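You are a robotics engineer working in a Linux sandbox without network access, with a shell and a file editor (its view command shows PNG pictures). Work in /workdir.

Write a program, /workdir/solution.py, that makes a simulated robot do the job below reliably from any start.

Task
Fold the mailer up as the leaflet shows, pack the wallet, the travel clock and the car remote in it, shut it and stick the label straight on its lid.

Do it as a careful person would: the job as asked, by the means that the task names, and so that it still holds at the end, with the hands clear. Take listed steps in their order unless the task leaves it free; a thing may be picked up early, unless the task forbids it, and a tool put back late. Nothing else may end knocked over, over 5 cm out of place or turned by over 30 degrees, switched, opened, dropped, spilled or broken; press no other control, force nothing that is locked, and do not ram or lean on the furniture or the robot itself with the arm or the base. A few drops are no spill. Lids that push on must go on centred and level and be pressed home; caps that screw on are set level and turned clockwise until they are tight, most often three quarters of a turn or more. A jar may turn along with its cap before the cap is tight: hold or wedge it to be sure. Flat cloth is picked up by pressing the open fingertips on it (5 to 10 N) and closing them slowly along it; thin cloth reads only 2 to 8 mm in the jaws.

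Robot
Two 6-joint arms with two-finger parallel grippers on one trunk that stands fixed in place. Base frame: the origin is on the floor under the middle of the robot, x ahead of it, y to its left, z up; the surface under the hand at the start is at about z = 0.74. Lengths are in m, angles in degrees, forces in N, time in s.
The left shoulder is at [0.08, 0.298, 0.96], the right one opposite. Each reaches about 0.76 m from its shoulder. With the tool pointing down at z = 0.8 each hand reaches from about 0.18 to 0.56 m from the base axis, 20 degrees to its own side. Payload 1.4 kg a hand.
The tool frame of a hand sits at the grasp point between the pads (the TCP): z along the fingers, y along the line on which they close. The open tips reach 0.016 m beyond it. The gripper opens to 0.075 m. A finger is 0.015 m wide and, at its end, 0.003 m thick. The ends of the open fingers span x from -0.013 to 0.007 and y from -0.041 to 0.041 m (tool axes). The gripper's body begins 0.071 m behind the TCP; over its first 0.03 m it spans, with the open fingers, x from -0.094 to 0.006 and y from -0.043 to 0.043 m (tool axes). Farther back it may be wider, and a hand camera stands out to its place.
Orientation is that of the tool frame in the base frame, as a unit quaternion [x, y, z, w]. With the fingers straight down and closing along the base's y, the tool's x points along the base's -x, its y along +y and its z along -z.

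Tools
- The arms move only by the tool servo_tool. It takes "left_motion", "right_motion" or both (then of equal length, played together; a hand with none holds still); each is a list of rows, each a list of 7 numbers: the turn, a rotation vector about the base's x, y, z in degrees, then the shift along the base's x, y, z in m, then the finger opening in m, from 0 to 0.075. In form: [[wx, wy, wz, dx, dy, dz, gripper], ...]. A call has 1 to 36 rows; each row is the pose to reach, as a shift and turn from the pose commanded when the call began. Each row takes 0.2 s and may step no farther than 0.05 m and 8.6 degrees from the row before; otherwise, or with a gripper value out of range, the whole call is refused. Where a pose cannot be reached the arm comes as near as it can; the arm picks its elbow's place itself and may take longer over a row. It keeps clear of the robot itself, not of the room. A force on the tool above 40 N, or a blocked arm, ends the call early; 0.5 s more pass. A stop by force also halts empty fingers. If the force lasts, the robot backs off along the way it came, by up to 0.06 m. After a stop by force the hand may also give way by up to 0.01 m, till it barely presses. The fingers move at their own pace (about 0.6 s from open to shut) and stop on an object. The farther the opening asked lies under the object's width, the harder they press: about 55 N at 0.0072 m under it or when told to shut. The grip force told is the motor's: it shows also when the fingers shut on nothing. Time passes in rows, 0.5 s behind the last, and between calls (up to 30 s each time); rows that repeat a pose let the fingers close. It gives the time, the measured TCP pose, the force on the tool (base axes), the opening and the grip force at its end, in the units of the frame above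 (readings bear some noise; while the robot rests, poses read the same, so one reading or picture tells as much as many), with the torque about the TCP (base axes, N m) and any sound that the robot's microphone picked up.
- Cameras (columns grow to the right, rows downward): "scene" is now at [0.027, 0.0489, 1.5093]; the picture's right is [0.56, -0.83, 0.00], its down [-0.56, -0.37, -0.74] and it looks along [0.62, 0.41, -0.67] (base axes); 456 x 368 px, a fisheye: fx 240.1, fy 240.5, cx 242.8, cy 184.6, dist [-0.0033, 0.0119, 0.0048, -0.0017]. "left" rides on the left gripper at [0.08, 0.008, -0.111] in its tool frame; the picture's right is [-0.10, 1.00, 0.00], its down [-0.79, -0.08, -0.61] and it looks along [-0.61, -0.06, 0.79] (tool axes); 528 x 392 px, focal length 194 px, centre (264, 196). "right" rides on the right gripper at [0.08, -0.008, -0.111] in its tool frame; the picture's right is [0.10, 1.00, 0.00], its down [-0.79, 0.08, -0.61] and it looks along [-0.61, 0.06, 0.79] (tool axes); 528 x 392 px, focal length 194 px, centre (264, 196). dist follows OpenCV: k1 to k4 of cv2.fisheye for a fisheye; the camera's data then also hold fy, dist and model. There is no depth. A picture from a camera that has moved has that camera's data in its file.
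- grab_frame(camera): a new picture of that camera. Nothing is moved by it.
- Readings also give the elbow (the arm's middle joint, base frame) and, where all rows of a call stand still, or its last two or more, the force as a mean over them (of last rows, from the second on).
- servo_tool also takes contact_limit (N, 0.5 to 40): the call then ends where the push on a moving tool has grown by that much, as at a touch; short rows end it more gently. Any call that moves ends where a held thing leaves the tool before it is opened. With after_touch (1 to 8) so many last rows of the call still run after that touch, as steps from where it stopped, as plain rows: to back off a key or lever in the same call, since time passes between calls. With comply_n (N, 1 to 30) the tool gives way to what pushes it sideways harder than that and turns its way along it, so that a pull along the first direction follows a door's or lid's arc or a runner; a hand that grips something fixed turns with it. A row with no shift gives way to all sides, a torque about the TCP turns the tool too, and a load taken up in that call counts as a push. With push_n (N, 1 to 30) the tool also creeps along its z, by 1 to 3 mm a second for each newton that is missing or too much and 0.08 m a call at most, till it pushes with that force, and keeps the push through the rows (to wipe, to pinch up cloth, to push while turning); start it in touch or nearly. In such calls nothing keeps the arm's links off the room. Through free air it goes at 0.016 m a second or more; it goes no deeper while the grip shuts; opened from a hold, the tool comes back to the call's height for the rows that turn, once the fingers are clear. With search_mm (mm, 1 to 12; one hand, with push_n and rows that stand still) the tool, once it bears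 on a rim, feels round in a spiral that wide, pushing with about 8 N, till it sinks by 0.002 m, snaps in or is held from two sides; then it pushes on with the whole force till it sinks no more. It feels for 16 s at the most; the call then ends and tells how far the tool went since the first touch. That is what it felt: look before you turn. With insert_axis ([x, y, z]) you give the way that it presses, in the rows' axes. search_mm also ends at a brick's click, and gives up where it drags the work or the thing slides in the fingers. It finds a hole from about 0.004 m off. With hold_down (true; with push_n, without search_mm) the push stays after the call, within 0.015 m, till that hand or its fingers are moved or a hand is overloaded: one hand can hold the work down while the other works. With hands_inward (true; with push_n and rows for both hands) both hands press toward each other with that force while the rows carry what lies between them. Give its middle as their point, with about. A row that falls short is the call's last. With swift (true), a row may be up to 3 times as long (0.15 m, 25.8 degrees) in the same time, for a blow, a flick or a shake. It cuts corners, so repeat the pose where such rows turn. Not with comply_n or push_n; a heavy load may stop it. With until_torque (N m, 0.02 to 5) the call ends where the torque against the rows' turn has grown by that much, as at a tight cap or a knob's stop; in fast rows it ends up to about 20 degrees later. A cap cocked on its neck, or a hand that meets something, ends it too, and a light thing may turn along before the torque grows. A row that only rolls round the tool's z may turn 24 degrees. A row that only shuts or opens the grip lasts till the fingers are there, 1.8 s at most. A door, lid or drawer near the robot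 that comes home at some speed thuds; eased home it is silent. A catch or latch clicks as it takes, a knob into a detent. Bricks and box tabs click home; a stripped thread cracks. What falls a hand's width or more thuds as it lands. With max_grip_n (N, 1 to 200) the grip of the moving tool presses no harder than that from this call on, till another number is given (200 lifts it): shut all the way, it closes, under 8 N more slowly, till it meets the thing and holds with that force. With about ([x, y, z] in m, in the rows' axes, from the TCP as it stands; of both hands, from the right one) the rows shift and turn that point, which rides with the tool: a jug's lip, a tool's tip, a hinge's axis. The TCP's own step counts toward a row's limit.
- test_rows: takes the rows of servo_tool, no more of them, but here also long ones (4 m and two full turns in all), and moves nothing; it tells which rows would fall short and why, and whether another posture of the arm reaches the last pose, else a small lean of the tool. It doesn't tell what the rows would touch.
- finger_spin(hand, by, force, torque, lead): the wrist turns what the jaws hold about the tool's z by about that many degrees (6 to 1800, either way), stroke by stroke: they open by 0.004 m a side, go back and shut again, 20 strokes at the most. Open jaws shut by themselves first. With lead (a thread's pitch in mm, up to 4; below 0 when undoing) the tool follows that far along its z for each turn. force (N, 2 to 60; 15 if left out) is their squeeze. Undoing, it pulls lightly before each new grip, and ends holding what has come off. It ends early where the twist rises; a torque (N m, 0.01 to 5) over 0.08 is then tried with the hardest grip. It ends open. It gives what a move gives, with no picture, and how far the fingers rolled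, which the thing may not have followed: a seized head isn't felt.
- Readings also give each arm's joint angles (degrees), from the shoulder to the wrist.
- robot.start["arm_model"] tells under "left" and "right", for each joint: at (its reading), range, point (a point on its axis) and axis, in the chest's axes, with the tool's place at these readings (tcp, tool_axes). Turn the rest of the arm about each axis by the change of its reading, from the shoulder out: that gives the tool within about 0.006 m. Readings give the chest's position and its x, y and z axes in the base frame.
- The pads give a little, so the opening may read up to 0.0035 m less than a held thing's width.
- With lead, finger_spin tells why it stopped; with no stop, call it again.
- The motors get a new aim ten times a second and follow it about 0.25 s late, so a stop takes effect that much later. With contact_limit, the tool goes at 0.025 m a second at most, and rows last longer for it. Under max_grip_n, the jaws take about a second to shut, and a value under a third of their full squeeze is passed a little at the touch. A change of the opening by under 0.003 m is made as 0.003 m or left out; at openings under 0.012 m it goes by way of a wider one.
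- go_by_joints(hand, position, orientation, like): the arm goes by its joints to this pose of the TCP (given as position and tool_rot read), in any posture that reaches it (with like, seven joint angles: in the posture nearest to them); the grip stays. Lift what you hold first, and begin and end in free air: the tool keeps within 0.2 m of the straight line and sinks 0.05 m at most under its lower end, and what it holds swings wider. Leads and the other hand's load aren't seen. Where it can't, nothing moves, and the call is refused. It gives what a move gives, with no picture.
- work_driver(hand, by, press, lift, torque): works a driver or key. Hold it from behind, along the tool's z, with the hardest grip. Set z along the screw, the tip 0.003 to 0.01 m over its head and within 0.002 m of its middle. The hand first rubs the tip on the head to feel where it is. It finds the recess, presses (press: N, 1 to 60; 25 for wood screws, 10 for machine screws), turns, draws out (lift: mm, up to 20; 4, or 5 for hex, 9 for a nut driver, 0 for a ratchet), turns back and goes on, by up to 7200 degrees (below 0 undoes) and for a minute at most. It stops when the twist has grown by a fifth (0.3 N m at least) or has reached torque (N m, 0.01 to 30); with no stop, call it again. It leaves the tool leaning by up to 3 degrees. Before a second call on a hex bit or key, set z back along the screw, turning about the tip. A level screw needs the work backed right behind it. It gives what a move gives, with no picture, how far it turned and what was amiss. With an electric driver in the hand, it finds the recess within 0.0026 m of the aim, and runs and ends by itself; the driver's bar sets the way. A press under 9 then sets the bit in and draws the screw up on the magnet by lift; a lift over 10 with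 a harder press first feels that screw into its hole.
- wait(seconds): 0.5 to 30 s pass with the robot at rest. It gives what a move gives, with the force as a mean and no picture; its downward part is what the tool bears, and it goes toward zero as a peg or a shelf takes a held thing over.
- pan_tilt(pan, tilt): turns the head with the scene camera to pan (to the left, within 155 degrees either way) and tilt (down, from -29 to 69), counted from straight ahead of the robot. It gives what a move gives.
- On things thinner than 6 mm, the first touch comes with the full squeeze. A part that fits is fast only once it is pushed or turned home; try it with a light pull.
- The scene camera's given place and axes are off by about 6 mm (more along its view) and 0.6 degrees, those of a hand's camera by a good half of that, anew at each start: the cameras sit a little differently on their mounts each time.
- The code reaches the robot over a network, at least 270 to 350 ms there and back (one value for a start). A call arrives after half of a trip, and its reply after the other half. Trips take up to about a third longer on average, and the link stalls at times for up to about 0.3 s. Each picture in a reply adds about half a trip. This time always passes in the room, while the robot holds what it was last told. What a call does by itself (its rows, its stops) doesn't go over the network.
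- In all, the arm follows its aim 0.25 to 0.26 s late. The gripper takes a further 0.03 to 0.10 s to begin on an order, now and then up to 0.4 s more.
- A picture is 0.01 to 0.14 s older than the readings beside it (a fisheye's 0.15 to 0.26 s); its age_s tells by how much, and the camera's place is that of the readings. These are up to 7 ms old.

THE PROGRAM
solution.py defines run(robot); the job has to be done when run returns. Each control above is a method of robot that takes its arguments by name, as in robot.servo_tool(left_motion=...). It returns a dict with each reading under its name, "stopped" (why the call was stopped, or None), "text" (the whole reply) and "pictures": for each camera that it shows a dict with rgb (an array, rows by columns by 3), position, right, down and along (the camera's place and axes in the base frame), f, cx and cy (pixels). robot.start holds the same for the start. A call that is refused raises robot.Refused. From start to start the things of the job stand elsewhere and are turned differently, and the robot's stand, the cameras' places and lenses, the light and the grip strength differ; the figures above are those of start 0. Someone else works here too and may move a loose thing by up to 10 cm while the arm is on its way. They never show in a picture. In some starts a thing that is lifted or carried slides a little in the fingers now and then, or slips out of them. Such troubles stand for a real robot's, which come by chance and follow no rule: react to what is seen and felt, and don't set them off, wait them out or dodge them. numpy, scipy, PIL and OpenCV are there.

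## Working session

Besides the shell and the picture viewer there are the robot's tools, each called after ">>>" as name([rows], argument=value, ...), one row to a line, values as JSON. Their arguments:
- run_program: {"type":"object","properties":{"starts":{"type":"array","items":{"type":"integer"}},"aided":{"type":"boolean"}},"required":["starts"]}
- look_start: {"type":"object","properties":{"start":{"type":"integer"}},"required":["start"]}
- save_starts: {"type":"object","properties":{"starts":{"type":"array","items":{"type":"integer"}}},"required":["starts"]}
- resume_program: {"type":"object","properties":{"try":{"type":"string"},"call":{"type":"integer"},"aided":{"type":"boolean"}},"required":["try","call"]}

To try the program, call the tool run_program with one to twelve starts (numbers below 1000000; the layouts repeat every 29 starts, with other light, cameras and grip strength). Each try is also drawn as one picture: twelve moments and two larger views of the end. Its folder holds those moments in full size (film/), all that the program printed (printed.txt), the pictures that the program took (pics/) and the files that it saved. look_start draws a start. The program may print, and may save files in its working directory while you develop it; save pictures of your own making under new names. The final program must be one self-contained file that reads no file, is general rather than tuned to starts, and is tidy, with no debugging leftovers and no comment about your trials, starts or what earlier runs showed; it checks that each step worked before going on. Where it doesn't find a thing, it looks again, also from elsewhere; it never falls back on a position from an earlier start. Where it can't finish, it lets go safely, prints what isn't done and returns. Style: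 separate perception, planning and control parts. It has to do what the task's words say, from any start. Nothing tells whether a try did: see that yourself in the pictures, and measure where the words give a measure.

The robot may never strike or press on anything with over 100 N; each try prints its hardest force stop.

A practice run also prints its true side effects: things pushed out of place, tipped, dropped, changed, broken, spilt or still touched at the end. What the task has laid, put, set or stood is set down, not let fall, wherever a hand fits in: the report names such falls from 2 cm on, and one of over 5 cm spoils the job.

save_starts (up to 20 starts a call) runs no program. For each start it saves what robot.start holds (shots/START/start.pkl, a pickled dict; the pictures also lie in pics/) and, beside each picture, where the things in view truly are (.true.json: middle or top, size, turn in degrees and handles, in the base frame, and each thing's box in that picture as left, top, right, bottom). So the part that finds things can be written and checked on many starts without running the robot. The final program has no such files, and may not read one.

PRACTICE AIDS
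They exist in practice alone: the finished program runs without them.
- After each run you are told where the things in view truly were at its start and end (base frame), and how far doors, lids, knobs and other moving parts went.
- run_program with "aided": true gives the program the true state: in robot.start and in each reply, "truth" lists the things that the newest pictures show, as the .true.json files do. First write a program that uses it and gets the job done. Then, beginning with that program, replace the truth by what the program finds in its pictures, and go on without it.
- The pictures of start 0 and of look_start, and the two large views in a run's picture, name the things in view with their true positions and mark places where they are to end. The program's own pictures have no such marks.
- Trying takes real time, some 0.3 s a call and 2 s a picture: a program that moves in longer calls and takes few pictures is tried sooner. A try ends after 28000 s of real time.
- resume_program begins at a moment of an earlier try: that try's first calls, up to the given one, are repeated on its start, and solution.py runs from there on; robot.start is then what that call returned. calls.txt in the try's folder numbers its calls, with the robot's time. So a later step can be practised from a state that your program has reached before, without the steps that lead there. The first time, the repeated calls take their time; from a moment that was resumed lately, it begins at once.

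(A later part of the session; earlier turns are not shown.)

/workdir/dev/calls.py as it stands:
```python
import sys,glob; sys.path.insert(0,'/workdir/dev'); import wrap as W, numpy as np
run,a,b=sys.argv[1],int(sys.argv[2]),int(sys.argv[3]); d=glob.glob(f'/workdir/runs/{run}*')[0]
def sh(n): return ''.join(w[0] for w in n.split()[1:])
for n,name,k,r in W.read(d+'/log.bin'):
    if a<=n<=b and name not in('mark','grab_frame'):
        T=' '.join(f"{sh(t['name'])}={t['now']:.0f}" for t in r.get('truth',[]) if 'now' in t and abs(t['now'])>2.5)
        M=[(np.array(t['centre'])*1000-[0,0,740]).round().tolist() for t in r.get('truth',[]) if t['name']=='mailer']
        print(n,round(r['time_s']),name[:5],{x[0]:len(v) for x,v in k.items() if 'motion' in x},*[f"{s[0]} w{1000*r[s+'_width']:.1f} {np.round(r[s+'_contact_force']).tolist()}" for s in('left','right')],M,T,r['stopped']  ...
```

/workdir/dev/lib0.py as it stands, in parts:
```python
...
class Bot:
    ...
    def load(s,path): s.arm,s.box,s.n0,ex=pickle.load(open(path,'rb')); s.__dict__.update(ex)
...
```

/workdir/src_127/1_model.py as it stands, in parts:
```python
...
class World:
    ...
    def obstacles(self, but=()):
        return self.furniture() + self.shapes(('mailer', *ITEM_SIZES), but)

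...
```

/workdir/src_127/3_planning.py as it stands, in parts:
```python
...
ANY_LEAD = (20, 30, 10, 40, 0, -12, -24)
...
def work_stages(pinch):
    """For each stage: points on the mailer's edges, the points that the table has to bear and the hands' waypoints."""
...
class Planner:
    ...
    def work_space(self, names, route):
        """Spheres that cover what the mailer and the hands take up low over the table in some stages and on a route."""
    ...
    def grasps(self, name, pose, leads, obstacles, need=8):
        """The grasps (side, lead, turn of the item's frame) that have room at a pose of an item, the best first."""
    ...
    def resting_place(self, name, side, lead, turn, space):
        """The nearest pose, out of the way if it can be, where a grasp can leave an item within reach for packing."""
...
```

>>> run_program(starts=[72,73,74,75,76,77,78,79,80,81,82,83], aided=true)

```text
start 72: the program ran to its end; ended at 1455 s after 488 calls; force stops 0; side effects: none; picture: runs/127_start72/film.png
truly, at the start (base frame, m): mailer middle [0.244, -0.047, 0.741], turned -95.0 degrees; wallet middle [0.433, 0.174, 0.748], turned 71.0 degrees; mailer inside top [0.248, -0.047, 0.743], turned -95.0 degrees; travel clock middle [0.518, 0.319, 0.748], turned -165.0 degrees; car remote middle [0.4, -0.296, 0.748], turned 11.0 degrees; label middle [0.518, -0.36, 0.815], turned -98.0 degrees; mailer left back ear middle [0.338, 0.061, 0.741], turned to 0.0 degrees (shut 90.0, open 0.0); mailer right back ear middle [0.316, -0.171, 0.741], turned to 0.0 degrees (shut 90.0, open 0.0); mailer left outer wall middle [0.257, 0.087, 0.741], turned to -0.0 degrees (shut 90.0, open 0.0); mailer left wall top middle [0.261, 0.125, 0.741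], turned to -0.0 degrees (shut 90.0, open 0.0); mailer right lid wing middle [0.399, -0.175, 0.741], turned to 0.0 degrees (shut 90.0, open 0.0); mailer left inner wall middle [0.264, 0.163, 0.741], turned to -0.0 degrees (shut 90.0, open 0.0); mailer right wall top middle [0.228, -0.219, 0.741], turned to -0.0 degrees (shut 90.0, open 0.0); mailer left lid wing middle [0.421, 0.05, 0.741], turned to 0.0 degrees (shut 90.0, open 0.0); mailer right outer wall middle [0.232, -0.18, 0.741], turned to -0.0 degrees (shut 90.0, open 0.0); mailer right inner wall middle [0.224, -0.257, 0.741], turned to -0.0 degrees (shut 90.0, open 0.0)
truly, at the end (base frame, m): label middle [0.423, -0.01, 0.812], turned -87.0 degrees
truly, parts that move: mailer left back ear turns from 90 (shut) to 0 (open) degrees: 0 at the start, -1.3 to 151 on the way, 89.4 at the end; mailer right back ear turns from 90 (shut) to 0 (open) degrees: 0 at the start, -5.8 to 157.9 on the way, 89.4 at the end; mailer left outer wall turns from 90 (shut) to 0 (open) degrees: -0 at the start, -1 to 90.3 on the way, 89.6 at the end; mailer left wall top turns from 90 (shut) to 0 (open) degrees: -0 at the start, -0 to 90 on the way, 89.7 at the end; mailer right lid wing turns from 90 (shut) to 0 (open) degrees: 0 at the start, 0 to 156.5 on the way, 89.2 at the end; mailer left inner wall turns from 90 (shut) to 0 (open) degrees: -0 at the start, -0 to 131.6 on the way, 89.7 at the end; mailer right wall top turns from 90 (shut) to 0 (open) degrees: -0 at the start, -0.7 to 90.7 on the way, 90.3 at the end; mailer left lid wing turns from 90 (shut) to 0 (open) degrees: 0 at the start, -3.4 to 156.2 on the way, 89.2 at the end
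The mailer is packed and shut. Its label lies within 1 degrees of straight.
OK 1455

start 73: the program ran to its end; ended at 1545 s after 531 calls; force stops 0; side effects: none; picture: runs/127_start73/film.png
truly, at the start (base frame, m): mailer middle [0.346, 0.007, 0.741], turned -93.0 degrees; wallet middle [0.241, 0.212, 0.748], turned -102.0 degrees; mailer inside top [0.35, 0.007, 0.743], turned -93.0 degrees; travel clock middle [0.315, 0.443, 0.748], turned -124.0 degrees; car remote middle [0.22, -0.339, 0.748], turned 77.0 degrees; label middle [0.51, -0.266, 0.815], turned -85.0 degrees; mailer right outer wall middle [0.34, -0.127, 0.741], turned to -0.0 degrees (shut 90.0, open 0.0); mailer left front ear middle [0.269, 0.127, 0.741], turned to -0.0 degrees (shut 90.0, open 0.0); mailer right wall top middle [0.338, -0.166, 0.741], turned to -0.0 degrees (shut 90.0, open 0.0); mailer left outer wall middle [0.353, 0.141, 0.741], turned to -0.0 degrees (shut 90.0, open 0.0); mailer right front ear middle [0.258, -0.105, 0.741], turned to -0.0 degrees (shut 90.0, open 0.0); mailer left wall top middle [0.355, 0.179, 0.741], turned to -0.0 degrees (shut 90.0, open 0.0); mailer right inner wall middle [0.336, -0.204, 0.741], turned to -0.0 degrees (shut 90.0, open 0.0); mailer left inner wall middle [0.357, 0.217, 0.741], turned to -0.0 degrees (shut 90.0, open 0.0); mailer right back ear middle [0.423, -0.114, 0.741], turned to 0.0 degrees (shut 90.0, open 0.0); mailer left back ear middle [0.435, 0.119, 0.741], turned to 0.0 degrees (shut 90.0, open 0.0)
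truly, at the end (base frame, m): label middle [0.424, 0.015, 0.812], turned -87.0 degrees
truly, parts that move: mailer right outer wall turns from 90 (shut) to 0 (open) degrees: -0 at the start, -0.2 to 90.3 on the way, 89.6 at the end; mailer left front ear turns from 90 (shut) to 0 (open) degrees: -0 at the start, -14.9 to 139.1 on the way, 89.4 at the end; mailer right wall top turns from 90 (shut) to 0 (open) degrees: -0 at the start, -0.6 to 90 on the way, 89.5 at the end; mailer left outer wall turns from 90 (shut) to 0 (open) degrees: -0 at the start, -0.4 to 90.4 on the way, 89.6 at the end; mailer right front ear turns from 90 (shut) to 0 (open) degrees: -0 at the start, -14.9 to 155.3 on the way, 89.4 at the end; mailer left wall top turns from 90 (shut) to 0 (open) degrees: -0 at the start, -0 to 91 on the way, 90.7 at the end; mailer right inner wall turns from 90 (shut) to 0 (open) degrees: -0 at the start, -0 to 127.6 on the way, 89.9 at the end; mailer left inner wall turns from 90 (shut) to 0 (open) degrees: -0 at the start, -0 to 133.5 on the way, 88.7 at the end
The mailer is packed and shut. Its label lies within 1 degrees of straight.
OK 1545

start 74: the program ran to its end; ended at 1539 s after 524 calls; force stops 0; side effects: none; picture: runs/127_start74/film.png
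truly, at the start (base frame, m): mailer middle [0.413, 0.092, 0.741], turned -86.0 degrees; wallet middle [0.632, 0.443, 0.748], turned 55.0 degrees; mailer inside top [0.417, 0.092, 0.743], turned -86.0 degrees; travel clock middle [0.524, 0.363, 0.748], turned -49.0 degrees; car remote middle [0.751, -0.089, 0.748], turned 118.0 degrees; label middle [0.551, -0.308, 0.815], turned -91.0 degrees; mailer left inner wall middle [0.398, 0.302, 0.741], turned to -0.0 degrees (shut 90.0, open 0.0); label feeder middle [0.599, -0.308, 0.777], turned -91.0 degrees; mailer left wall top middle [0.401, 0.264, 0.741], turned to -0.0 degrees (shut 90.0, open 0.0); mailer right inner wall middle [0.427, -0.119, 0.741], turned to -0.0 degrees (shut 90.0, open 0.0); mailer left outer wall middle [0.403, 0.225, 0.741], turned to -0.0 degrees (shut 90.0, open 0.0); mailer left front ear middle [0.322, 0.202, 0.741], turned to -0.0 degrees (shut 90.0, open 0.0); mailer right wall top middle [0.425, -0.081, 0.741], turned to -0.0 degrees (shut 90.0, open 0.0)
truly, at the end (base frame, m): label middle [0.413, -0.028, 0.812], turned -87.0 degrees
truly, parts that move: mailer left inner wall turns from 90 (shut) to 0 (open) degrees: -0 at the start, -0 to 128.2 on the way, 90.1 at the end; mailer left wall top turns from 90 (shut) to 0 (open) degrees: -0 at the start, -0 to 89.7 on the way, 89.3 at the end; mailer right inner wall turns from 90 (shut) to 0 (open) degrees: -0 at the start, -0 to 129.3 on the way, 89.4 at the end; mailer left outer wall turns from 90 (shut) to 0 (open) degrees: -0 at the start, -7.1 to 90.4 on the way, 89.6 at the end; mailer left front ear turns from 90 (shut) to 0 (open) degrees: -0 at the start, -11.4 to 155.2 on the way, 89.4 at the end; mailer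 right wall top turns from 90 (shut) to 0 (open) degrees: -0 at the start, -0.7 to 90.5 on the way, 90 at the end; mailer right outer wall turns from 90 (shut) to 0 (open) degrees: -0 at the start, -7 to 90.3 on the way, 89.6 at the end; mailer right back ear turns from 90 (shut) to 0 (open) degrees: 0 at the start, -6.3 to 158.5 on the way, 89.4 at the end
The mailer is packed and shut. Its label lies within 1 degrees of straight.
OK 1539

start 75: the program ran to its end; ended at 1456 s after 505 calls; force stops 0; side effects: none; picture: runs/127_start75/film.png
truly, at the start (base frame, m): mailer middle [0.296, 0.028, 0.741], turned -88.0 degrees; wallet middle [0.482, 0.28, 0.748], turned 39.0 degrees; mailer inside top [0.3, 0.028, 0.743], turned -88.0 degrees; travel clock middle [0.337, 0.454, 0.748], turned 133.0 degrees; car remote middle [0.379, -0.31, 0.748], turned -167.0 degrees; label middle [0.537, -0.186, 0.815], turned -105.0 degrees; mailer right outer wall middle [0.301, -0.106, 0.741], turned to -0.0 degrees (shut 90.0, open 0.0); mailer right wall top middle [0.303, -0.145, 0.741], turned to -0.0 degrees (shut 90.0, open 0.0); mailer right back ear middle [0.383, -0.086, 0.741], turned to 0.0 degrees (shut 90.0, open 0.0); mailer right inner wall middle [0.304, -0.183, 0.741], turned to -0.0 degrees (shut 90.0, open 0.0); mailer right front ear middle [0.218, -0.092, 0.741], turned to -0.0 degrees (shut 90.0, open 0.0); mailer right lid wing middle [0.467, -0.079, 0.741], turned to 0.0 degrees (shut 90.0, open 0.0); mailer back wall middle [0.381, 0.031, 0.741], turned to -0.0 degrees (shut 90.0, open 0.0); mailer front wall middle [0.212, 0.024, 0.741], turned to -0.0 degrees (shut 90.0, open 0.0); mailer left outer wall middle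 [0.291, 0.161, 0.741], turned to -0.0 degrees (shut 90.0, open 0.0); mailer left wall top middle [0.289, 0.2, 0.741], turned to -0.0 degrees (shut 90.0, open 0.0)
truly, at the end (base frame, m): label middle [0.433, -0.003, 0.812], turned -88.0 degrees
truly, parts that move: mailer right outer wall turns from 90 (shut) to 0 (open) degrees: -0 at the start, -0 to 90.3 on the way, 89.6 at the end; mailer right wall top turns from 90 (shut) to 0 (open) degrees: -0 at the start, -0.7 to 90 on the way, 89.6 at the end; mailer right back ear turns from 90 (shut) to 0 (open) degrees: 0 at the start, -5.5 to 153.4 on the way, 89.4 at the end; mailer right inner wall turns from 90 (shut) to 0 (open) degrees: -0 at the start, -0 to 126.6 on the way, 89.8 at the end; mailer right front ear turns from 90 (shut) to 0 (open) degrees: -0 at the start, -13 to 157.2 on the way, 89.4 at the end; mailer right lid wing turns from 90 (shut) to 0 (open) degrees: 0 at the start, 0 to 155.3 on the way, 89.2 at the end; mailer back wall turns from 90 (shut) to 0 (open) degrees: -0 at the start, -0 to 91.1 on the way, 91.1 at the end; mailer front wall turns from 90 (shut) to 0 (open) degrees: -0 at the start, -0 to 142.7 on the way, 89.3 at the end
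The mailer is packed and shut. Its label lies within 1 degrees of straight.
OK 1456

start 76: the program ran to its end; ended at 1643 s after 563 calls; force stops 0; side effects: none; picture: runs/127_start76/film.png
truly, at the start (base frame, m): mailer middle [0.213, 0.166, 0.741], turned -82.0 degrees; wallet middle [0.336, 0.557, 0.748], turned -147.0 degrees; mailer inside top [0.217, 0.167, 0.743], turned -82.0 degrees; travel clock middle [0.358, 0.432, 0.748], turned 148.0 degrees; car remote middle [0.237, -0.195, 0.748], turned 115.0 degrees; label middle [0.378, -0.28, 0.815], turned -89.0 degrees; mailer left back ear middle [0.279, 0.293, 0.741], turned to 0.0 degrees (shut 90.0, open 0.0); label feeder middle [0.426, -0.28, 0.777], turned -89.0 degrees; mailer left lid wing middle [0.362, 0.302, 0.741], turned to 0.0 degrees (shut 90.0, open 0.0); mailer left outer wall middle [0.194, 0.299, 0.741], turned to -0.0 degrees (shut 90.0, open 0.0); mailer back wall middle [0.297, 0.178, 0.741], turned to -0.0 degrees (shut 90.0, open 0.0); mailer left wall top middle [0.189, 0.338, 0.741], turned to -0.0 degrees (shut 90.0, open 0.0); mailer lid middle [0.379, 0.19, 0.741], turned to -0.0 degrees (shut 90.0, open 0.0); mailer left inner wall middle [0.183, 0.375, 0.741], turned to -0.0 degrees (shut 90.0, open 0.0); mailer tuck flap middle [0.457, 0.201, 0.741], turned to -0.0 degrees (shut 90.0, open 0.0); mailer front wall middle [0.13, 0.155, 0.741], turned to -0.0 degrees (shut 90.0, open 0.0)
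truly, at the end (base frame, m): label middle [0.416, -0.028, 0.812], turned -86.0 degrees; label feeder middle [0.426, -0.28, 0.777], turned -89.0 degrees
truly, parts that move: mailer left back ear turns from 90 (shut) to 0 (open) degrees: 0 at the start, -1.3 to 150.8 on the way, 89.4 at the end; mailer left lid wing turns from 90 (shut) to 0 (open) degrees: 0 at the start, -0.2 to 161 on the way, 89.2 at the end; mailer left outer wall turns from 90 (shut) to 0 (open) degrees: -0 at the start, -1.6 to 90.4 on the way, 89.6 at the end; mailer back wall turns from 90 (shut) to 0 (open) degrees: -0 at the start, -0 to 91.1 on the way, 91.1 at the end; mailer left wall top turns from 90 (shut) to 0 (open) degrees: -0 at the start, -0 to 90.5 on the way, 90.1 at the end; mailer lid turns from 90 (shut) to 0 (open) degrees: -0 at the start, -1.9 to 91.5 on the way, 91.3 at the end; mailer left inner wall turns from 90 (shut) to 0 (open) degrees: -0 at the start, -0 to 133.1 on the way, 89.4 at the end; mailer tuck flap turns from 90 (shut) to 0 (open) degrees: -0 at the start, -0.7 to 144.6 on the way, 88.3 at the end
The mailer is packed and shut. Its label lies within 2 degrees of straight.
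OK 1643

start 77: the program ran to its end; ended at 1451 s after 502 calls; force stops 1, the hardest at 40 N; side effects: none; picture: runs/127_start77/film.png
truly, at the start (base frame, m): mailer middle [0.383, 0.046, 0.741], turned -81.0 degrees; wallet middle [0.546, 0.337, 0.748], turned -153.0 degrees; mailer inside top [0.387, 0.047, 0.743], turned -81.0 degrees; travel clock middle [0.509, 0.454, 0.748], turned 123.0 degrees; car remote middle [0.536, -0.138, 0.748], turned -5.0 degrees; label middle [0.394, -0.334, 0.815], turned -87.0 degrees; mailer right front ear middle [0.319, -0.082, 0.741], turned to -0.0 degrees (shut 90.0, open 0.0); mailer right outer wall middle [0.404, -0.086, 0.741], turned to -0.0 degrees (shut 90.0, open 0.0); mailer right wall top middle [0.41, -0.125, 0.741], turned to -0.0 degrees (shut 90.0, open 0.0); mailer right inner wall middle [0.415, -0.162, 0.741], turned to -0.0 degrees (shut 90.0, open 0.0); mailer left front ear middle [0.284, 0.149, 0.741], turned to -0.0 degrees (shut 90.0, open 0.0); mailer left outer wall middle [0.363, 0.179, 0.741], turned to -0.0 degrees (shut 90.0, open 0.0); mailer left wall top middle [0.357, 0.217, 0.741], turned to -0.0 degrees (shut 90.0, open 0.0); mailer front wall middle [0.3, 0.033, 0.741], turned to 0.0 degrees (shut 90.0, open 0.0); mailer left inner wall middle [0.351, 0.255, 0.741], turned to -0.0 degrees (shut 90.0, open 0.0); mailer right back ear middle [0.483, -0.056, 0.741], turned to 0.0 degrees (shut 90.0, open 0.0)
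truly, at the end (base frame, m): label middle [0.422, 0.015, 0.812], turned -88.0 degrees; label feeder middle [0.442, -0.331, 0.777], turned -87.0 degrees
truly, parts that move: mailer right front ear turns from 90 (shut) to 0 (open) degrees: -0 at the start, -12.7 to 154.2 on the way, 89.4 at the end; mailer right outer wall turns from 90 (shut) to 0 (open) degrees: -0 at the start, -0.4 to 90.3 on the way, 89.6 at the end; mailer right wall top turns from 90 (shut) to 0 (open) degrees: -0 at the start, -0.6 to 91.7 on the way, 91 at the end; mailer right inner wall turns from 90 (shut) to 0 (open) degrees: -0 at the start, -0 to 129 on the way, 88.5 at the end; mailer left front ear turns from 90 (shut) to 0 (open) degrees: -0 at the start, -12.7 to 161 on the way, 89.4 at the end; mailer left outer wall turns from 90 (shut) to 0 (open) degrees: -0 at the start, -0.7 to 90.4 on the way, 89.6 at the end; mailer left wall top turns from 90 (shut) to 0 (open) degrees: -0 at the start, -0 to 90.4 on the way, 90 at the end; mailer front wall turns from 90 (shut) to 0 (open) degrees: 0 at the start, 0 to 142.6 on the way, 89.3 at the end
The mailer is packed and shut. Its label lies within 1 degrees of straight.
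OK 1451

start 78: the program ran to its end; ended at 1555 s after 537 calls; force stops 0; side effects: none; picture: runs/127_start78/film.png
truly, at the start (base frame, m): mailer middle [0.433, 0.172, 0.741], turned -84.0 degrees; wallet middle [0.554, 0.394, 0.748], turned -3.0 degrees; mailer inside top [0.437, 0.172, 0.743], turned -84.0 degrees; travel clock middle [0.628, 0.58, 0.748], turned -27.0 degrees; car remote middle [0.375, -0.128, 0.748], turned -120.0 degrees; label middle [0.564, -0.142, 0.815], turned -106.0 degrees; mailer right front ear middle [0.362, 0.048, 0.741], turned to -0.0 degrees (shut 90.0, open 0.0); mailer right wall top middle [0.45, 0.0, 0.741], turned to -0.0 degrees (shut 90.0, open 0.0); mailer right inner wall middle [0.454, -0.038, 0.741], turned to -0.0 degrees (shut 90.0, open 0.0); mailer right outer wall middle [0.446, 0.039, 0.741], turned to -0.0 degrees (shut 90.0, open 0.0); mailer front wall middle [0.349, 0.163, 0.741], turned to 0.0 degrees (shut 90.0, open 0.0); mailer right back ear middle [0.527, 0.064, 0.741], turned to 0.0 degrees (shut 90.0, open 0.0); mailer left inner wall middle [0.411, 0.382, 0.741], turned to -0.0 degrees (shut 90.0, open 0.0); mailer left front ear middle [0.338, 0.279, 0.741], turned to -0.0 degrees (shut 90.0, open 0.0); mailer left wall top middle [0.415, 0.344, 0.741], turned to -0.0 degrees (shut 90.0, open 0.0); mailer back wall middle [0.517, 0.181, 0.741], turned to -0.0 degrees (shut 90.0, open 0.0)
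truly, at the end (base frame, m): label middle [0.427, -0.005, 0.812], turned -89.0 degrees
truly, parts that move: mailer right front ear turns from 90 (shut) to 0 (open) degrees: -0 at the start, -10.9 to 152.4 on the way, 89.4 at the end; mailer right wall top turns from 90 (shut) to 0 (open) degrees: -0 at the start, -0.6 to 90.1 on the way, 89.5 at the end; mailer right inner wall turns from 90 (shut) to 0 (open) degrees: -0 at the start, -0 to 127.9 on the way, 90 at the end; mailer right outer wall turns from 90 (shut) to 0 (open) degrees: -0 at the start, -0.3 to 90.3 on the way, 89.6 at the end; mailer front wall turns from 90 (shut) to 0 (open) degrees: 0 at the start, 0 to 141.7 on the way, 89.3 at the end; mailer right back ear turns from 90 (shut) to 0 (open) degrees: 0 at the start, -6.2 to 156.2 on the way, 89.4 at the end; mailer left inner wall turns from 90 (shut) to 0 (open) degrees: -0 at the start, -0 to 133.3 on the way, 89.9 at the end; mailer left front ear turns from 90 (shut) to 0 (open) degrees: -0 at the start, -10.9 to 136 on the way, 89.4 at the end
The mailer is packed and shut. Its label lies within 1 degrees of straight.
OK 1555

start 79: the program ran to its end; ended at 1410 s after 491 calls; force stops 0; side effects: none; picture: runs/127_start79/film.png
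truly, at the start (base frame, m): mailer middle [0.467, 0.098, 0.741], turned -88.0 degrees; wallet middle [0.315, 0.351, 0.748], turned 119.0 degrees; mailer inside top [0.471, 0.098, 0.743], turned -88.0 degrees; travel clock middle [0.507, 0.482, 0.748], turned 170.0 degrees; car remote middle [0.388, -0.239, 0.748], turned 50.0 degrees; label middle [0.574, -0.328, 0.815], turned -94.0 degrees; mailer left front ear middle [0.38, 0.212, 0.741], turned to -0.0 degrees (shut 90.0, open 0.0); mailer right front ear middle [0.388, -0.021, 0.741], turned to -0.0 degrees (shut 90.0, open 0.0); mailer front wall middle [0.382, 0.095, 0.741], turned to 0.0 degrees (shut 90.0, open 0.0); mailer left outer wall middle [0.462, 0.232, 0.741], turned to -0.0 degrees (shut 90.0, open 0.0); mailer left wall top middle [0.46, 0.271, 0.741], turned to -0.0 degrees (shut 90.0, open 0.0); mailer left inner wall middle [0.459, 0.309, 0.741], turned to -0.0 degrees (shut 90.0, open 0.0); mailer right outer wall middle [0.471, -0.036, 0.741], turned to -0.0 degrees (shut 90.0, open 0.0); mailer right wall top middle [0.473, -0.074, 0.741], turned to -0.0 degrees (shut 90.0, open 0.0); mailer left back ear middle [0.545, 0.218, 0.741], turned to 0.0 degrees (shut 90.0, open 0.0); mailer right inner wall middle [0.474, -0.112, 0.741], turned to -0.0 degrees (shut 90.0, open 0.0)
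truly, at the end (base frame, m): label middle [0.416, -0.047, 0.812], turned -89.0 degrees
truly, parts that move: mailer left front ear turns from 90 (shut) to 0 (open) degrees: -0 at the start, -13.8 to 142.6 on the way, 89.4 at the end; mailer right front ear turns from 90 (shut) to 0 (open) degrees: -0 at the start, -13.8 to 156.3 on the way, 89.4 at the end; mailer front wall turns from 90 (shut) to 0 (open) degrees: 0 at the start, 0 to 143.1 on the way, 89.3 at the end; mailer left outer wall turns from 90 (shut) to 0 (open) degrees: -0 at the start, -1.4 to 90.3 on the way, 89.6 at the end; mailer left wall top turns from 90 (shut) to 0 (open) degrees: -0 at the start, -0 to 90.2 on the way, 89.9 at the end; mailer left inner wall turns from 90 (shut) to 0 (open) degrees: -0 at the start, -0 to 134 on the way, 89.5 at the end; mailer right outer wall turns from 90 (shut) to 0 (open) degrees: -0 at the start, -0.8 to 90.3 on the way, 89.6 at the end; mailer right wall top turns from 90 (shut) to 0 (open) degrees: -0 at the start, -0.5 to 90 on the way, 89.6 at the end
The mailer is packed and shut. Its label lies within 2 degrees of straight.
OK 1410

start 80: the program ran to its end; ended at 1462 s after 507 calls; force stops 0; side effects: none; picture: runs/127_start80/film.png
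truly, at the start (base frame, m): mailer middle [0.434, 0.084, 0.741], turned -119.0 degrees; wallet middle [0.286, 0.39, 0.748], turned 62.0 degrees; mailer inside top [0.438, 0.082, 0.743], turned -119.0 degrees; travel clock middle [0.415, 0.42, 0.748], turned 62.0 degrees; car remote middle [0.271, -0.224, 0.748], turned 132.0 degrees; label middle [0.571, -0.322, 0.815], turned -54.0 degrees; mailer left front ear middle [0.419, 0.226, 0.741], turned to -0.0 degrees (shut 90.0, open 0.0); mailer front wall middle [0.361, 0.125, 0.741], turned to 0.0 degrees (shut 90.0, open 0.0); mailer left outer wall middle [0.5, 0.201, 0.741], turned to -0.0 degrees (shut 90.0, open 0.0); mailer left wall top middle [0.519, 0.235, 0.741], turned to -0.0 degrees (shut 90.0, open 0.0); mailer left inner wall middle [0.538, 0.268, 0.741], turned to -0.0 degrees (shut 90.0, open 0.0); mailer right inner wall middle [0.331, -0.1, 0.741], turned to -0.0 degrees (shut 90.0, open 0.0); mailer right wall top middle [0.35, -0.067, 0.741], turned to -0.0 degrees (shut 90.0, open 0.0); mailer right front ear middle [0.305, 0.023, 0.741], turned to -0.0 degrees (shut 90.0, open 0.0); mailer right outer wall middle [0.369, -0.033, 0.741], turned to -0.0 degrees (shut 90.0, open 0.0); mailer left back ear middle [0.564, 0.145, 0.741], turned to 0.0 degrees (shut 90.0, open 0.0)
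truly, at the end (base frame, m): label middle [0.422, -0.039, 0.812], turned -86.0 degrees
truly, parts that move: mailer left front ear turns from 90 (shut) to 0 (open) degrees: -0 at the start, -13 to 140 on the way, 89.4 at the end; mailer front wall turns from 90 (shut) to 0 (open) degrees: 0 at the start, 0 to 142.7 on the way, 89.3 at the end; mailer left outer wall turns from 90 (shut) to 0 (open) degrees: -0 at the start, -0.9 to 90.4 on the way, 89.6 at the end; mailer left wall top turns from 90 (shut) to 0 (open) degrees: -0 at the start, -0 to 90.3 on the way, 89.9 at the end; mailer left inner wall turns from 90 (shut) to 0 (open) degrees: -0 at the start, -0 to 133.6 on the way, 89.5 at the end; mailer right inner wall turns from 90 (shut) to 0 (open) degrees: -0 at the start, -0 to 129.4 on the way, 89.4 at the end; mailer right wall top turns from 90 (shut) to 0 (open) degrees: -0 at the start, -0.6 to 90.5 on the way, 90 at the end; mailer right front ear turns from 90 (shut) to 0 (open) degrees: -0 at the start, -13 to 154.9 on the way, 89.4 at the end
The mailer is packed and shut. Its label lies within 1 degrees of straight.
OK 1462

start 81: the program ran to its end; ended at 1460 s after 497 calls; force stops 0; side effects: none; picture: runs/127_start81/film.png
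truly, at the start (base frame, m): mailer middle [0.382, 0.198, 0.741], turned -90.0 degrees; wallet middle [0.332, 0.569, 0.748], turned 2.0 degrees; mailer inside top [0.386, 0.198, 0.743], turned -90.0 degrees; travel clock middle [0.485, 0.479, 0.748], turned 43.0 degrees; car remote middle [0.245, -0.163, 0.748], turned 33.0 degrees; label middle [0.469, -0.274, 0.815], turned -67.0 degrees; mailer right front ear middle [0.299, 0.082, 0.741], turned to -0.0 degrees (shut 90.0, open 0.0); mailer right inner wall middle [0.382, -0.012, 0.741], turned to -0.0 degrees (shut 90.0, open 0.0); mailer right wall top middle [0.382, 0.026, 0.741], turned to -0.0 degrees (shut 90.0, open 0.0); mailer right outer wall middle [0.382, 0.064, 0.741], turned to -0.0 degrees (shut 90.0, open 0.0); mailer left front ear middle [0.3, 0.315, 0.741], turned to -0.0 degrees (shut 90.0, open 0.0); mailer front wall middle [0.298, 0.199, 0.741], turned to 0.0 degrees (shut 90.0, open 0.0); mailer left outer wall middle [0.383, 0.332, 0.741], turned to -0.0 degrees (shut 90.0, open 0.0); mailer left wall top middle [0.383, 0.371, 0.741], turned to -0.0 degrees (shut 90.0, open 0.0); mailer right back ear middle [0.465, 0.082, 0.741], turned to 0.0 degrees (shut 90.0, open 0.0); mailer left inner wall middle [0.383, 0.409, 0.741], turned to -0.0 degrees (shut 90.0, open 0.0)
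truly, at the end (base frame, m): label middle [0.419, 0.021, 0.812], turned -86.0 degrees
truly, parts that move: mailer right front ear turns from 90 (shut) to 0 (open) degrees: -0 at the start, -11.7 to 156.5 on the way, 89.4 at the end; mailer right inner wall turns from 90 (shut) to 0 (open) degrees: -0 at the start, -0 to 123.3 on the way, 89.3 at the end; mailer right wall top turns from 90 (shut) to 0 (open) degrees: -0 at the start, -0.5 to 90.5 on the way, 90.1 at the end; mailer right outer wall turns from 90 (shut) to 0 (open) degrees: -0 at the start, -0.2 to 90.3 on the way, 89.6 at the end; mailer left front ear turns from 90 (shut) to 0 (open) degrees: -0 at the start, -11.7 to 137.6 on the way, 89.4 at the end; mailer front wall turns from 90 (shut) to 0 (open) degrees: 0 at the start, 0 to 142.1 on the way, 89.3 at the end; mailer left outer wall turns from 90 (shut) to 0 (open) degrees: -0 at the start, -0.4 to 90.4 on the way, 89.6 at the end; mailer left wall top turns from 90 (shut) to 0 (open) degrees: -0 at the start, -0 to 90.5 on the way, 90.2 at the end
The mailer is packed and shut. Its label lies within 1 degrees of straight.
OK 1460

start 82: the program ran to its end; ended at 1500 s after 507 calls; force stops 0; side effects: none; picture: runs/127_start82/film.png
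truly, at the start (base frame, m): mailer middle [0.373, 0.117, 0.741], turned -120.0 degrees; wallet middle [0.506, 0.495, 0.748], turned 130.0 degrees; mailer inside top [0.377, 0.115, 0.743], turned -120.0 degrees; travel clock middle [0.589, 0.369, 0.748], turned 86.0 degrees; car remote middle [0.569, -0.093, 0.751], turned 52.0 degrees; label middle [0.609, -0.213, 0.815], turned -125.0 degrees; mailer left front ear middle [0.361, 0.259, 0.742], turned to -0.0 degrees (shut 90.0, open 0.0); mailer front wall middle [0.301, 0.159, 0.741], turned to -0.0 degrees (shut 90.0, open 0.0); mailer left outer wall middle [0.441, 0.233, 0.741], turned to -0.0 degrees (shut 90.0, open 0.0); mailer left wall top middle [0.461, 0.266, 0.741], turned to -0.0 degrees (shut 90.0, open 0.0); mailer left inner wall middle [0.48, 0.299, 0.741], turned to -0.0 degrees (shut 90.0, open 0.0); mailer right front ear middle [0.243, 0.058, 0.741], turned to -0.0 degrees (shut 90.0, open 0.0); mailer left back ear middle [0.504, 0.176, 0.741], turned to 0.0 degrees (shut 90.0, open 0.0); mailer back wall middle [0.447, 0.074, 0.741], turned to -0.0 degrees (shut 90.0, open 0.0); mailer right outer wall middle [0.306, 0.001, 0.741], turned to 0.0 degrees (shut 90.0, open 0.0); mailer right wall top middle [0.286, -0.032, 0.741], turned to -0.0 degrees (shut 90.0, open 0.0)
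truly, at the end (base frame, m): label middle [0.425, 0.02, 0.812], turned -88.0 degrees
truly, parts that move: mailer left front ear turns from 90 (shut) to 0 (open) degrees: -0 at the start, -14 to 136.7 on the way, 89.4 at the end; mailer front wall turns from 90 (shut) to 0 (open) degrees: -0 at the start, -0 to 143.2 on the way, 89.3 at the end; mailer left outer wall turns from 90 (shut) to 0 (open) degrees: -0 at the start, -0.3 to 90.4 on the way, 89.6 at the end; mailer left wall top turns from 90 (shut) to 0 (open) degrees: -0 at the start, -0 to 90.9 on the way, 90.5 at the end; mailer left inner wall turns from 90 (shut) to 0 (open) degrees: -0 at the start, -0 to 132.9 on the way, 88.9 at the end; mailer right front ear turns from 90 (shut) to 0 (open) degrees: -0 at the start, -14 to 154.7 on the way, 89.4 at the end; mailer left back ear turns from 90 (shut) to 0 (open) degrees: 0 at the start, -1.3 to 149.8 on the way, 89.4 at the end; mailer back wall turns from 90 (shut) to 0 (open) degrees: -0 at the start, -0 to 91.1 on the way, 91.1 at the end
The mailer is packed and shut. Its label lies within 1 degrees of straight.
OK 1500

start 83: the program ran to its end; ended at 1464 s after 503 calls; force stops 0; side effects: none; picture: runs/127_start83/film.png
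truly, at the start (base frame, m): mailer middle [0.497, 0.1, 0.741], turned -3.0 degrees; wallet middle [0.357, 0.412, 0.748], turned 67.0 degrees; mailer inside top [0.497, 0.104, 0.743], turned -3.0 degrees; travel clock middle [0.502, 0.56, 0.748], turned -80.0 degrees; car remote middle [0.456, -0.11, 0.748], turned 41.0 degrees; label middle [0.455, -0.386, 0.815], turned -92.0 degrees; mailer left back ear middle [0.384, 0.189, 0.741], turned to 0.0 degrees (shut 90.0, open 0.0); mailer left lid wing middle [0.392, 0.272, 0.741], turned to 0.0 degrees (shut 90.0, open 0.0); mailer left wall top middle [0.324, 0.108, 0.741], turned to -0.0 degrees (shut 90.0, open 0.0); mailer left inner wall middle [0.286, 0.11, 0.741], turned to -0.0 degrees (shut 90.0, open 0.0); mailer left outer wall middle [0.363, 0.107, 0.741], turned to -0.0 degrees (shut 90.0, open 0.0); mailer back wall middle [0.501, 0.185, 0.741], turned to -0.0 degrees (shut 90.0, open 0.0); mailer lid middle [0.505, 0.268, 0.741], turned to -0.0 degrees (shut 90.0, open 0.0); mailer left front ear middle [0.377, 0.023, 0.741], turned to -0.0 degrees (shut 90.0, open 0.0); label feeder middle [0.503, -0.387, 0.777], turned -92.0 degrees; mailer tuck flap middle [0.508, 0.347, 0.741], turned to -0.0 degrees (shut 90.0, open 0.0)
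truly, at the end (base frame, m): label middle [0.414, -0.007, 0.812], turned -87.0 degrees; label feeder middle [0.503, -0.387, 0.777], turned -92.0 degrees
truly, parts that move: mailer left back ear turns from 90 (shut) to 0 (open) degrees: 0 at the start, -1.3 to 150.4 on the way, 89.4 at the end; mailer left lid wing turns from 90 (shut) to 0 (open) degrees: 0 at the start, -2 to 155.5 on the way, 89.2 at the end; mailer left wall top turns from 90 (shut) to 0 (open) degrees: -0 at the start, -0 to 89.9 on the way, 89.5 at the end; mailer left inner wall turns from 90 (shut) to 0 (open) degrees: -0 at the start, -0 to 132.9 on the way, 89.9 at the end; mailer left outer wall turns from 90 (shut) to 0 (open) degrees: -0 at the start, -1.5 to 90.4 on the way, 89.6 at the end; mailer back wall turns from 90 (shut) to 0 (open) degrees: -0 at the start, -0 to 91.1 on the way, 91.1 at the end; mailer lid turns from 90 (shut) to 0 (open) degrees: -0 at the start, -1.5 to 91.5 on the way, 91.5 at the end; mailer left front ear turns from 90 (shut) to 0 (open) degrees: -0 at the start, -12.2 to 161.7 on the way, 89.4 at the end
The mailer is packed and shut. Its label lies within 1 degrees of straight.
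OK 1464
```

```bash
cd /workdir; for d in runs/127_*; do echo "--- $d $(grep -c ' press ' $d/dev.txt) presses"; grep -E "INTERR|LOST|FAIL|leant|out of reach|in box.*False|close.*False" $d/dev.txt | grep -v "close label" | cut -c1-170; grep -E " end " $d/dev.txt | cut -c10-170; done
```

```text
--- runs/127_start72 3 presses
 end lo=90 lt=90 li=90 rt=90 ro=90 ri=89 li=91 fr=89 [18.   0.1 72. ] 0 tilt 2 [0.811, 0.814]
--- runs/127_start73 4 presses
373  1071 look [] [422.  31. -90.] moved [-3. -4.  0.] true fr=91 ba=90 | est  | err [ 3.1  3.8 -0. ]  sh 0.57 0.5s LOST
377  1078 look [] [422.  31. -90.] moved [-3. -4.  0.] true fr=91 ba=90 | est  | err [ 3.1  3.8 -0. ]  sh 0.59 0.5s LOST
 end ro=90 rt=90 lo=90 lt=91 ri=90 li=89 fr=89 li=91 [16.1  0.9 72. ] -1 tilt 3 [0.81, 0.814]
--- runs/127_start74 3 presses
404  1162 in box wallet False [-440.  149.    8.] -42 tilt 0 [0.74, 0.756]
 end li=90 lt=89 ri=89 lo=90 rt=90 ro=90 fr=89 li=91 [17.8 -3.3 72. ] -1 tilt 2 [0.81, 0.814]
--- runs/127_start75 3 presses
 end ro=90 rt=90 ri=90 fr=89 lo=90 lt=90 li=89 li=91 [18.  -0.6 72. ] 0 tilt 3 [0.81, 0.814]
--- runs/127_start76 3 presses
383  1081 in box remote False [ 231.3 -188.     8. ] 26 tilt 0 [0.74, 0.756]
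400  1127 in box remote False [ 233.4 -190.     8. ] 27 tilt 0 [0.74, 0.756]
417  1176 in box remote False [487.4 -76.5   8. ] 33 tilt 0 [0.74, 0.756]
 end lo=90 lt=90 li=91 li=89 fr=89 ro=90 rt=90 ri=90 [20. -1. 72.] 1 tilt 2 [0.811, 0.814]
--- runs/127_start77 3 presses
247   679    INTERRUPTED stopped in row 5 (right hand): the force on the tool passed its limit at 40 N (the readings are from after the stop); the commanded pose is now t
356   994 in box remote False [209. -29.   8.] 82 tilt 0 [0.74, 0.756]
 end ro=90 rt=91 ri=88 lo=90 lt=90 fr=89 li=89 li=91 [18.1  1.4 72. ] 0 tilt 3 [0.81, 0.814]
--- runs/127_start78 3 presses
363  1033 look [] [422.  35. -90.] moved [-3. -0.  0.] true fr=90 ba=90 | est  | err [ 3.2  0.2 -0.1]  sh 0.59 0.5s LOST
 end rt=90 ri=90 ro=90 fr=89 li=90 lt=90 lo=90 li=91 [16.   0.4 72. ] -1 tilt 2 [0.811, 0.814]
--- runs/127_start79 3 presses
 end fr=89 lo=90 lt=90 li=90 ro=90 rt=90 ri=90 li=91 [17.1  1.4 72. ] -1 tilt 2 [0.811, 0.814]
--- runs/127_start80 3 presses
361  1006 in box remote False [258. -56.   8.] -46 tilt 0 [0.74, 0.756]
 end fr=89 lo=90 lt=90 li=90 ri=89 rt=90 ro=90 li=91 [15.1  0.9 72. ] 0 tilt 3 [0.81, 0.814]
--- runs/127_start81 3 presses
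350   997 in box remote False [387.2 -48.8   8. ] 50 tilt 0 [0.74, 0.756]
 end ri=89 rt=90 ro=90 fr=89 lo=90 lt=90 li=89 li=91 [14. -1. 72.] 0 tilt 2 [0.81, 0.814]
--- runs/127_start82 3 presses
 end fr=89 lo=90 lt=90 li=89 ro=90 rt=88 li=91 ri=91 [15.1  1.5 72. ] 0 tilt 2 [0.811, 0.814]
--- runs/127_start83 3 presses
 end lt=90 li=90 lo=90 li=92 fr=89 ro=90 rt=90 ri=90 [17.  -1.6 72. ] 1 tilt 3 [0.81, 0.814]
```

```bash
cd /workdir; awk '$1>=362 && $1<=432' runs/127_start76/dev.txt | cut -c1-170; grep -E "places" runs/127_start76/dev.txt; awk '$1>=236 && $1<=285' runs/127_start77/dev.txt | cut -c1-170;  python dev/calls.py 127_start77 238 250 | cut -c1-230
```

```text
366  1036 look [] [423.  39. -90.] moved [3. 4. 0.] true  | est ba=88 fr=90 | err [-0.8 -3.9 -0.2]  sh 0.71 0.1s 
369  1047 > put_aside remote
372  1052 close remote True 0.8 scene err [-0.8 -5.2  2.6] err [ 0.6 -4.5  0. ]
374  1060 > carry remote 1 [ 235. -188.    9.] w 33.0
382  1081 look [] [423.  39. -90.] moved [1. 4. 0.] true  | est ba=88 fr=90 | err [-0.8 -2.5 -0.1]  sh 0.74 0.1s 
383  1081 in box remote False [ 231.3 -188.     8. ] 26 tilt 0 [0.74, 0.756]
386  1093 > put_aside remote
389  1098 close remote True 0.8 scene err [ 0.5 -6.1  2.3] err [ 0.6 -4.1  0.1]
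391  1105 > carry remote 1 [ 232. -189.    9.] w 33.1
399  1127 look [] [423.  39. -90.] moved [1. 3. 0.] true  | est ba=88 fr=90 | err [-0.9 -3.9 -0.2]  sh 0.73 0.1s 
400  1127 in box remote False [ 233.4 -190.     8. ] 27 tilt 0 [0.74, 0.756]
403  1139 > put_aside remote
406  1144 close remote True 0.8 scene err [-0.7 -4.5  2.4] err [ 0.  -2.7 -0.5]
408  1151 > carry remote 1 [ 343. -447.    7.] w 33.1
416  1176 look [] [423.  39. -90.] moved [1. 4. 0.] true  | est ba=88 fr=90 | err [-0.5 -3.6 -0.1]  sh 0.71 0.1s 
417  1176 in box remote False [487.4 -76.5   8. ] 33 tilt 0 [0.74, 0.756]
422  1192 close remote True 0.8 scene err [ 0.8 -7.4  0.4] err [-3.1  2.5 -0. ]
424  1199 > carry remote 1 [429.  -3.  94.] w 33.1
431  1223 look [] [423.  39. -90.] moved [1. 4. 0.] true  | est ba=88 fr=90 | err [-0.1 -4.3  0.1]  sh 0.73 0.1s 
432  1223 in box remote True [40.9  5.7 11. ] -90 tilt 0 [0.743, 0.759]
432  1223 == 9 pack the clock
 96   215 places (0, 90) {'prise': (335, 115, -90), 'front': (395, 95, -98), 'back': (395, 95, -98), 'walls': (395, 95, -90), 'right': (380, 115, -82), 'left': (395, 35, -90), 'pack': (425, 35, -90), 'shut': (410, -5, -90)}
236   643    STOP stopped in row 27 (right hand): the held thing left the tool; the commanded pose is now the measured one
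238   648    STOP stopped in row 5 (right hand): the held thing left the tool; the commanded pose is now the measured one
245   673    STOP stopped in row 17 (right hand): the held thing left the tool; the commanded pose is now the measured one
247   679    NOTE heard click
247   679    STOP stopped in row 5 (right hand): the force on the tool passed its limit at 40 N (the readings are from after the
247   679    INTERRUPTED stopped in row 5 (right hand): the force on the tool passed its limit at 40 N (the readings are from after the stop); the commanded pose is now t
247   679 > back_off
256   696 look [] [365.  76. -82.] moved [-13.   4.  -1.] true li=53 | est fr=88 ba=87 li=4 | err [-0.7 -2.6  0.5]  sh 0.76 0.1s 
256   696 == 7 build the left side
264   718 look [] [365.  76. -82.] moved [ 1.  3. -1.] true li=53 | est fr=88 ba=87 li=4 | err [-1.  -1.6  0.3]  sh 0.80 0.1s 
273   743 look [] [376.  -3. -98.] moved [-4.  2. -0.] true fr=90 li=53 ba=88 li=4 | est  | err [0.3 0.1 0.6]  sh 0.80 0.1s 
276   758    trim [-1.4] > [-1.4] F 2.8>2.8 fr=90 lbe=149 ba=90 > fr=90 lbe=149 ba=90
282   770 look ['left back ear'] [376.  -4. -98.] moved [-0. -1. -1.] true fr=90 li=53 lbe=85 ba=90 li=4 | est  | err [1.1 1.  0.2] lbe=-5 sh 0.81 0.1s 
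238 648 servo {'r': 16} l w2.0 [-0.0, 1.0, 0.0] r w15.2 [0.0, -0.0, -1.0] [[383.0, 76.0, 2.0]] riw=125 row=90 rbe=90 rfe=90 fw=90 bw=80 l=6 stopped in row 5 (right hand): the held thing left the tool; the commanded pose is now the
239 651 servo {'r': 9, 'l': 9} l w2.0 [1.0, -2.0, 15.0] r w14.8 [-2.0, -0.0, 2.0] [[383.0, 77.0, 1.0]] riw=124 row=90 rbe=90 rfe=90 fw=90 bw=80 l=6 
240 654 servo {'r': 11} l w2.0 [1.0, -1.0, 16.0] r w14.8 [0.0, 1.0, 8.0] [[383.0, 77.0, 1.0]] row=90 riw=122 rbe=90 rfe=90 fw=90 bw=80 l=6 
241 660 servo {'l': 23} l w64.0 [-1.0, -0.0, -1.0] r w14.8 [-0.0, 0.0, 9.0] [[383.0, 77.0, 2.0]] row=90 riw=120 rbe=90 rfe=90 bw=80 fw=89 l=6 
242 662 servo {'l': 9} l w30.0 [-1.0, 0.0, -1.0] r w14.4 [0.0, 1.0, 8.0] [[383.0, 77.0, 2.0]] row=90 riw=120 rbe=90 rfe=90 bw=80 fw=87 l=6 
243 664 go_by {} l w30.0 [2.0, 1.0, 0.0] r w14.4 [0.0, 2.0, 8.0] [[383.0, 77.0, 2.0]] row=90 riw=120 rbe=90 rfe=90 bw=80 fw=87 l=6 
244 669 servo {'l': 21} l w2.0 [3.0, 0.0, 7.0] r w14.4 [-1.0, 1.0, 8.0] [[383.0, 77.0, 1.0]] row=90 riw=119 rbe=90 rfe=90 bw=84 l=8 fw=86 
245 673 servo {'r': 28} l w2.0 [-0.0, -0.0, 0.0] r w8.6 [0.0, -1.0, 2.0] [[386.0, 77.0, 2.0]] row=90 riw=109 rbe=89 rfe=90 l=7 bw=84 fw=86 stopped in row 17 (right hand): the held thing left the tool; the commanded pose is now the
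246 677 servo {'r': 16, 'l': 16} l w2.0 [2.0, -0.0, 6.0] r w8.6 [-5.0, -4.0, 36.0] [[384.0, 77.0, 1.0]] row=90 riw=108 rbe=90 rfe=90 l=8 bw=85 fw=86 
247 679 servo {'r': 11} l w2.0 [-0.0, 0.0, -0.0] r w14.4 [-0.0, -1.0, 2.0] [[388.0, 79.0, 2.0]] riw=88 row=90 rbe=89 rfe=89 bw=87 l=5 fw=88 stopped in row 5 (right hand): the force on the tool passed its limit at 40 N (the reading
248 683 servo {'r': 13} l w2.0 [-0.0, 1.0, 2.0] r w28.5 [3.0, 0.0, -2.0] [[368.0, 76.0, 5.0]] rfe=89 row=90 riw=88 tf=3 rbe=89 l=4 fw=88 bw=87 
249 687 servo {'l': 13} l w16.0 [-0.0, -1.0, -1.0] r w28.5 [2.0, 0.0, 0.0] [[367.0, 78.0, 2.0]] rfe=89 row=90 riw=88 rbe=89 fw=88 bw=88 l=4 
250 692 servo {'r': 18} l w16.0 [-0.0, -0.0, -1.0] r w74.9 [-1.0, 0.0, -0.0] [[367.0, 78.0, 2.0]] l=4 row=90 rbe=89 riw=88 rfe=89 bw=88 
```

```bash
cd /workdir; grep -n -A24 "def resting_place" src/3_planning.py; cat > dev/r1.py <<'E'
from ld import *
job=pickle.load(open('/workdir/runs/127_start76/cl366.pkl','rb'))[0]; P=job.planner; P.stages=work_stages(P.pinch)
print(job.poses); space=P.work_space(['pack'],())
ch=P.grasps('remote',job.poses['remote'],ANY_LEAD,job.world.obstacles(but=('remote',))); print(ch)
for lead in ANY_LEAD:
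    t0=time.time(); p=P.resting_place('remote',1,lead,ch[0][2],space); print(lead,p,None if p is None else P.grasps('remote',p,ANY_LEAD,job.world.obstacles(but=('remote',))),round(time.time()-t0,1))
E
cd dev; python r1.py
```

```text
746:    def resting_place(self, name, side, lead, turn, space):
747-        """The nearest pose, out of the way if it can be, where a grasp can leave an item within reach for packing."""
748-        world, base, outline = self.world, self.hands[side].arm.base, edge_points(SHAPES[name], 4)
749-        spots = itertools.product(range(220, 600, 25), -side * np.arange(100, 700, 25), (0, -30, 30))
750-        poses = np.array([(x, y, bearing(x - base[0], y - base[1]) - 90 + twist) for x, y, twist in spots])
751-        others, box = world.obstacles(but=(name, 'mailer')), moved(mailer_shape(BOXED), *frame(self.places['pack']))
752-        packing = grasp(name, PACKING[name][2][0])
753-        again = [aim for twist in (-14, 14) for aim in take_up(packing.placed(poses + [0, 0, twist]))]
754-        room = np.min([self.room(side, again, others + box) - 8,
755-                       self.room(side, take_up(grasp(name, lead).placed(poses)), world.obstacles(but=(name,))),
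756-                       clearance(to_world(poses, outline), 0, others) - 30, world.inside_table(poses) - 60], axis=0)
757-        poses = poses[(room > 10) & (np.linalg.norm(poses[:, :2] - world.poses[name][:2], axis=1) > 25)]
758-        order = np.argsort(np.linalg.norm(pose_change(world.poses[name] + [0, 0, turn], poses) * [1, 1, 0.7], axis=1))
759-        for margin in (45, 22):
760-            for pose in poses[order]:
761-                if clearance(*space, world.shape(name, pose)) > margin:
762-                    return pose
763-        handy = poses[order][clearance(to_world(poses[order], outline), 0, world.shape('mailer')) > 20]
764-        return handy[0] if len(handy) else None
765-
766-    def raking(self, name):
767-        """The hand and its axes that draw an item to where the jaws can take it, or else nearer, and its pose then."""
768-        start, obstacles = self.world.poses[name], self.world.obstacles(but=(name,))
769-        side = min(SIDES, key=lambda side: np.linalg.norm(start[:2] - self.hands[side].arm.base[:2]))
770-        heading = bearing(*(start[:2] - self.hands[side].arm.base[:2]))
{'mailer': array([422.41,  35.1 , -90.47]), 'label': array([ 379.04, -276.73,  -89.36]), 'feeder': array([ 379.04, -276.73,  -89.36]), 'wallet': array([326.95, 560.8 , -55.02]), 'clock': array([353.46, 443.12,  57.7 ]), 'remote': array([ 236.32, -196.02,   29.66])}
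[(1, -24, 180), (1, -12, 180)]
20 [ 345.   -450.   -147.43] [(1, 20, 0), (1, 30, 0), (1, 10, 0), (1, 40, 0), (1, 0, 0), (1, -12, 0)] 3.4
30 [ 345.   -450.   -147.43] [(1, 20, 0), (1, 30, 0), (1, 10, 0), (1, 40, 0), (1, 0, 0), (1, -12, 0)] 3.3
10 [ 345.   -450.   -147.43] [(1, 20, 0), (1, 30, 0), (1, 10, 0), (1, 40, 0), (1, 0, 0), (1, -12, 0)] 3.3
40 [ 345.   -450.   -147.43] [(1, 20, 0), (1, 30, 0), (1, 10, 0), (1, 40, 0), (1, 0, 0), (1, -12, 0)] 3.3
0 [ 345.   -450.   -147.43] [(1, 20, 0), (1, 30, 0), (1, 10, 0), (1, 40, 0), (1, 0, 0), (1, -12, 0)] 3.4
-12 [ 345.   -450.   -147.43] [(1, 20, 0), (1, 30, 0), (1, 10, 0), (1, 40, 0), (1, 0, 0), (1, -12, 0)] 3.4
-24 None None 3.1
```

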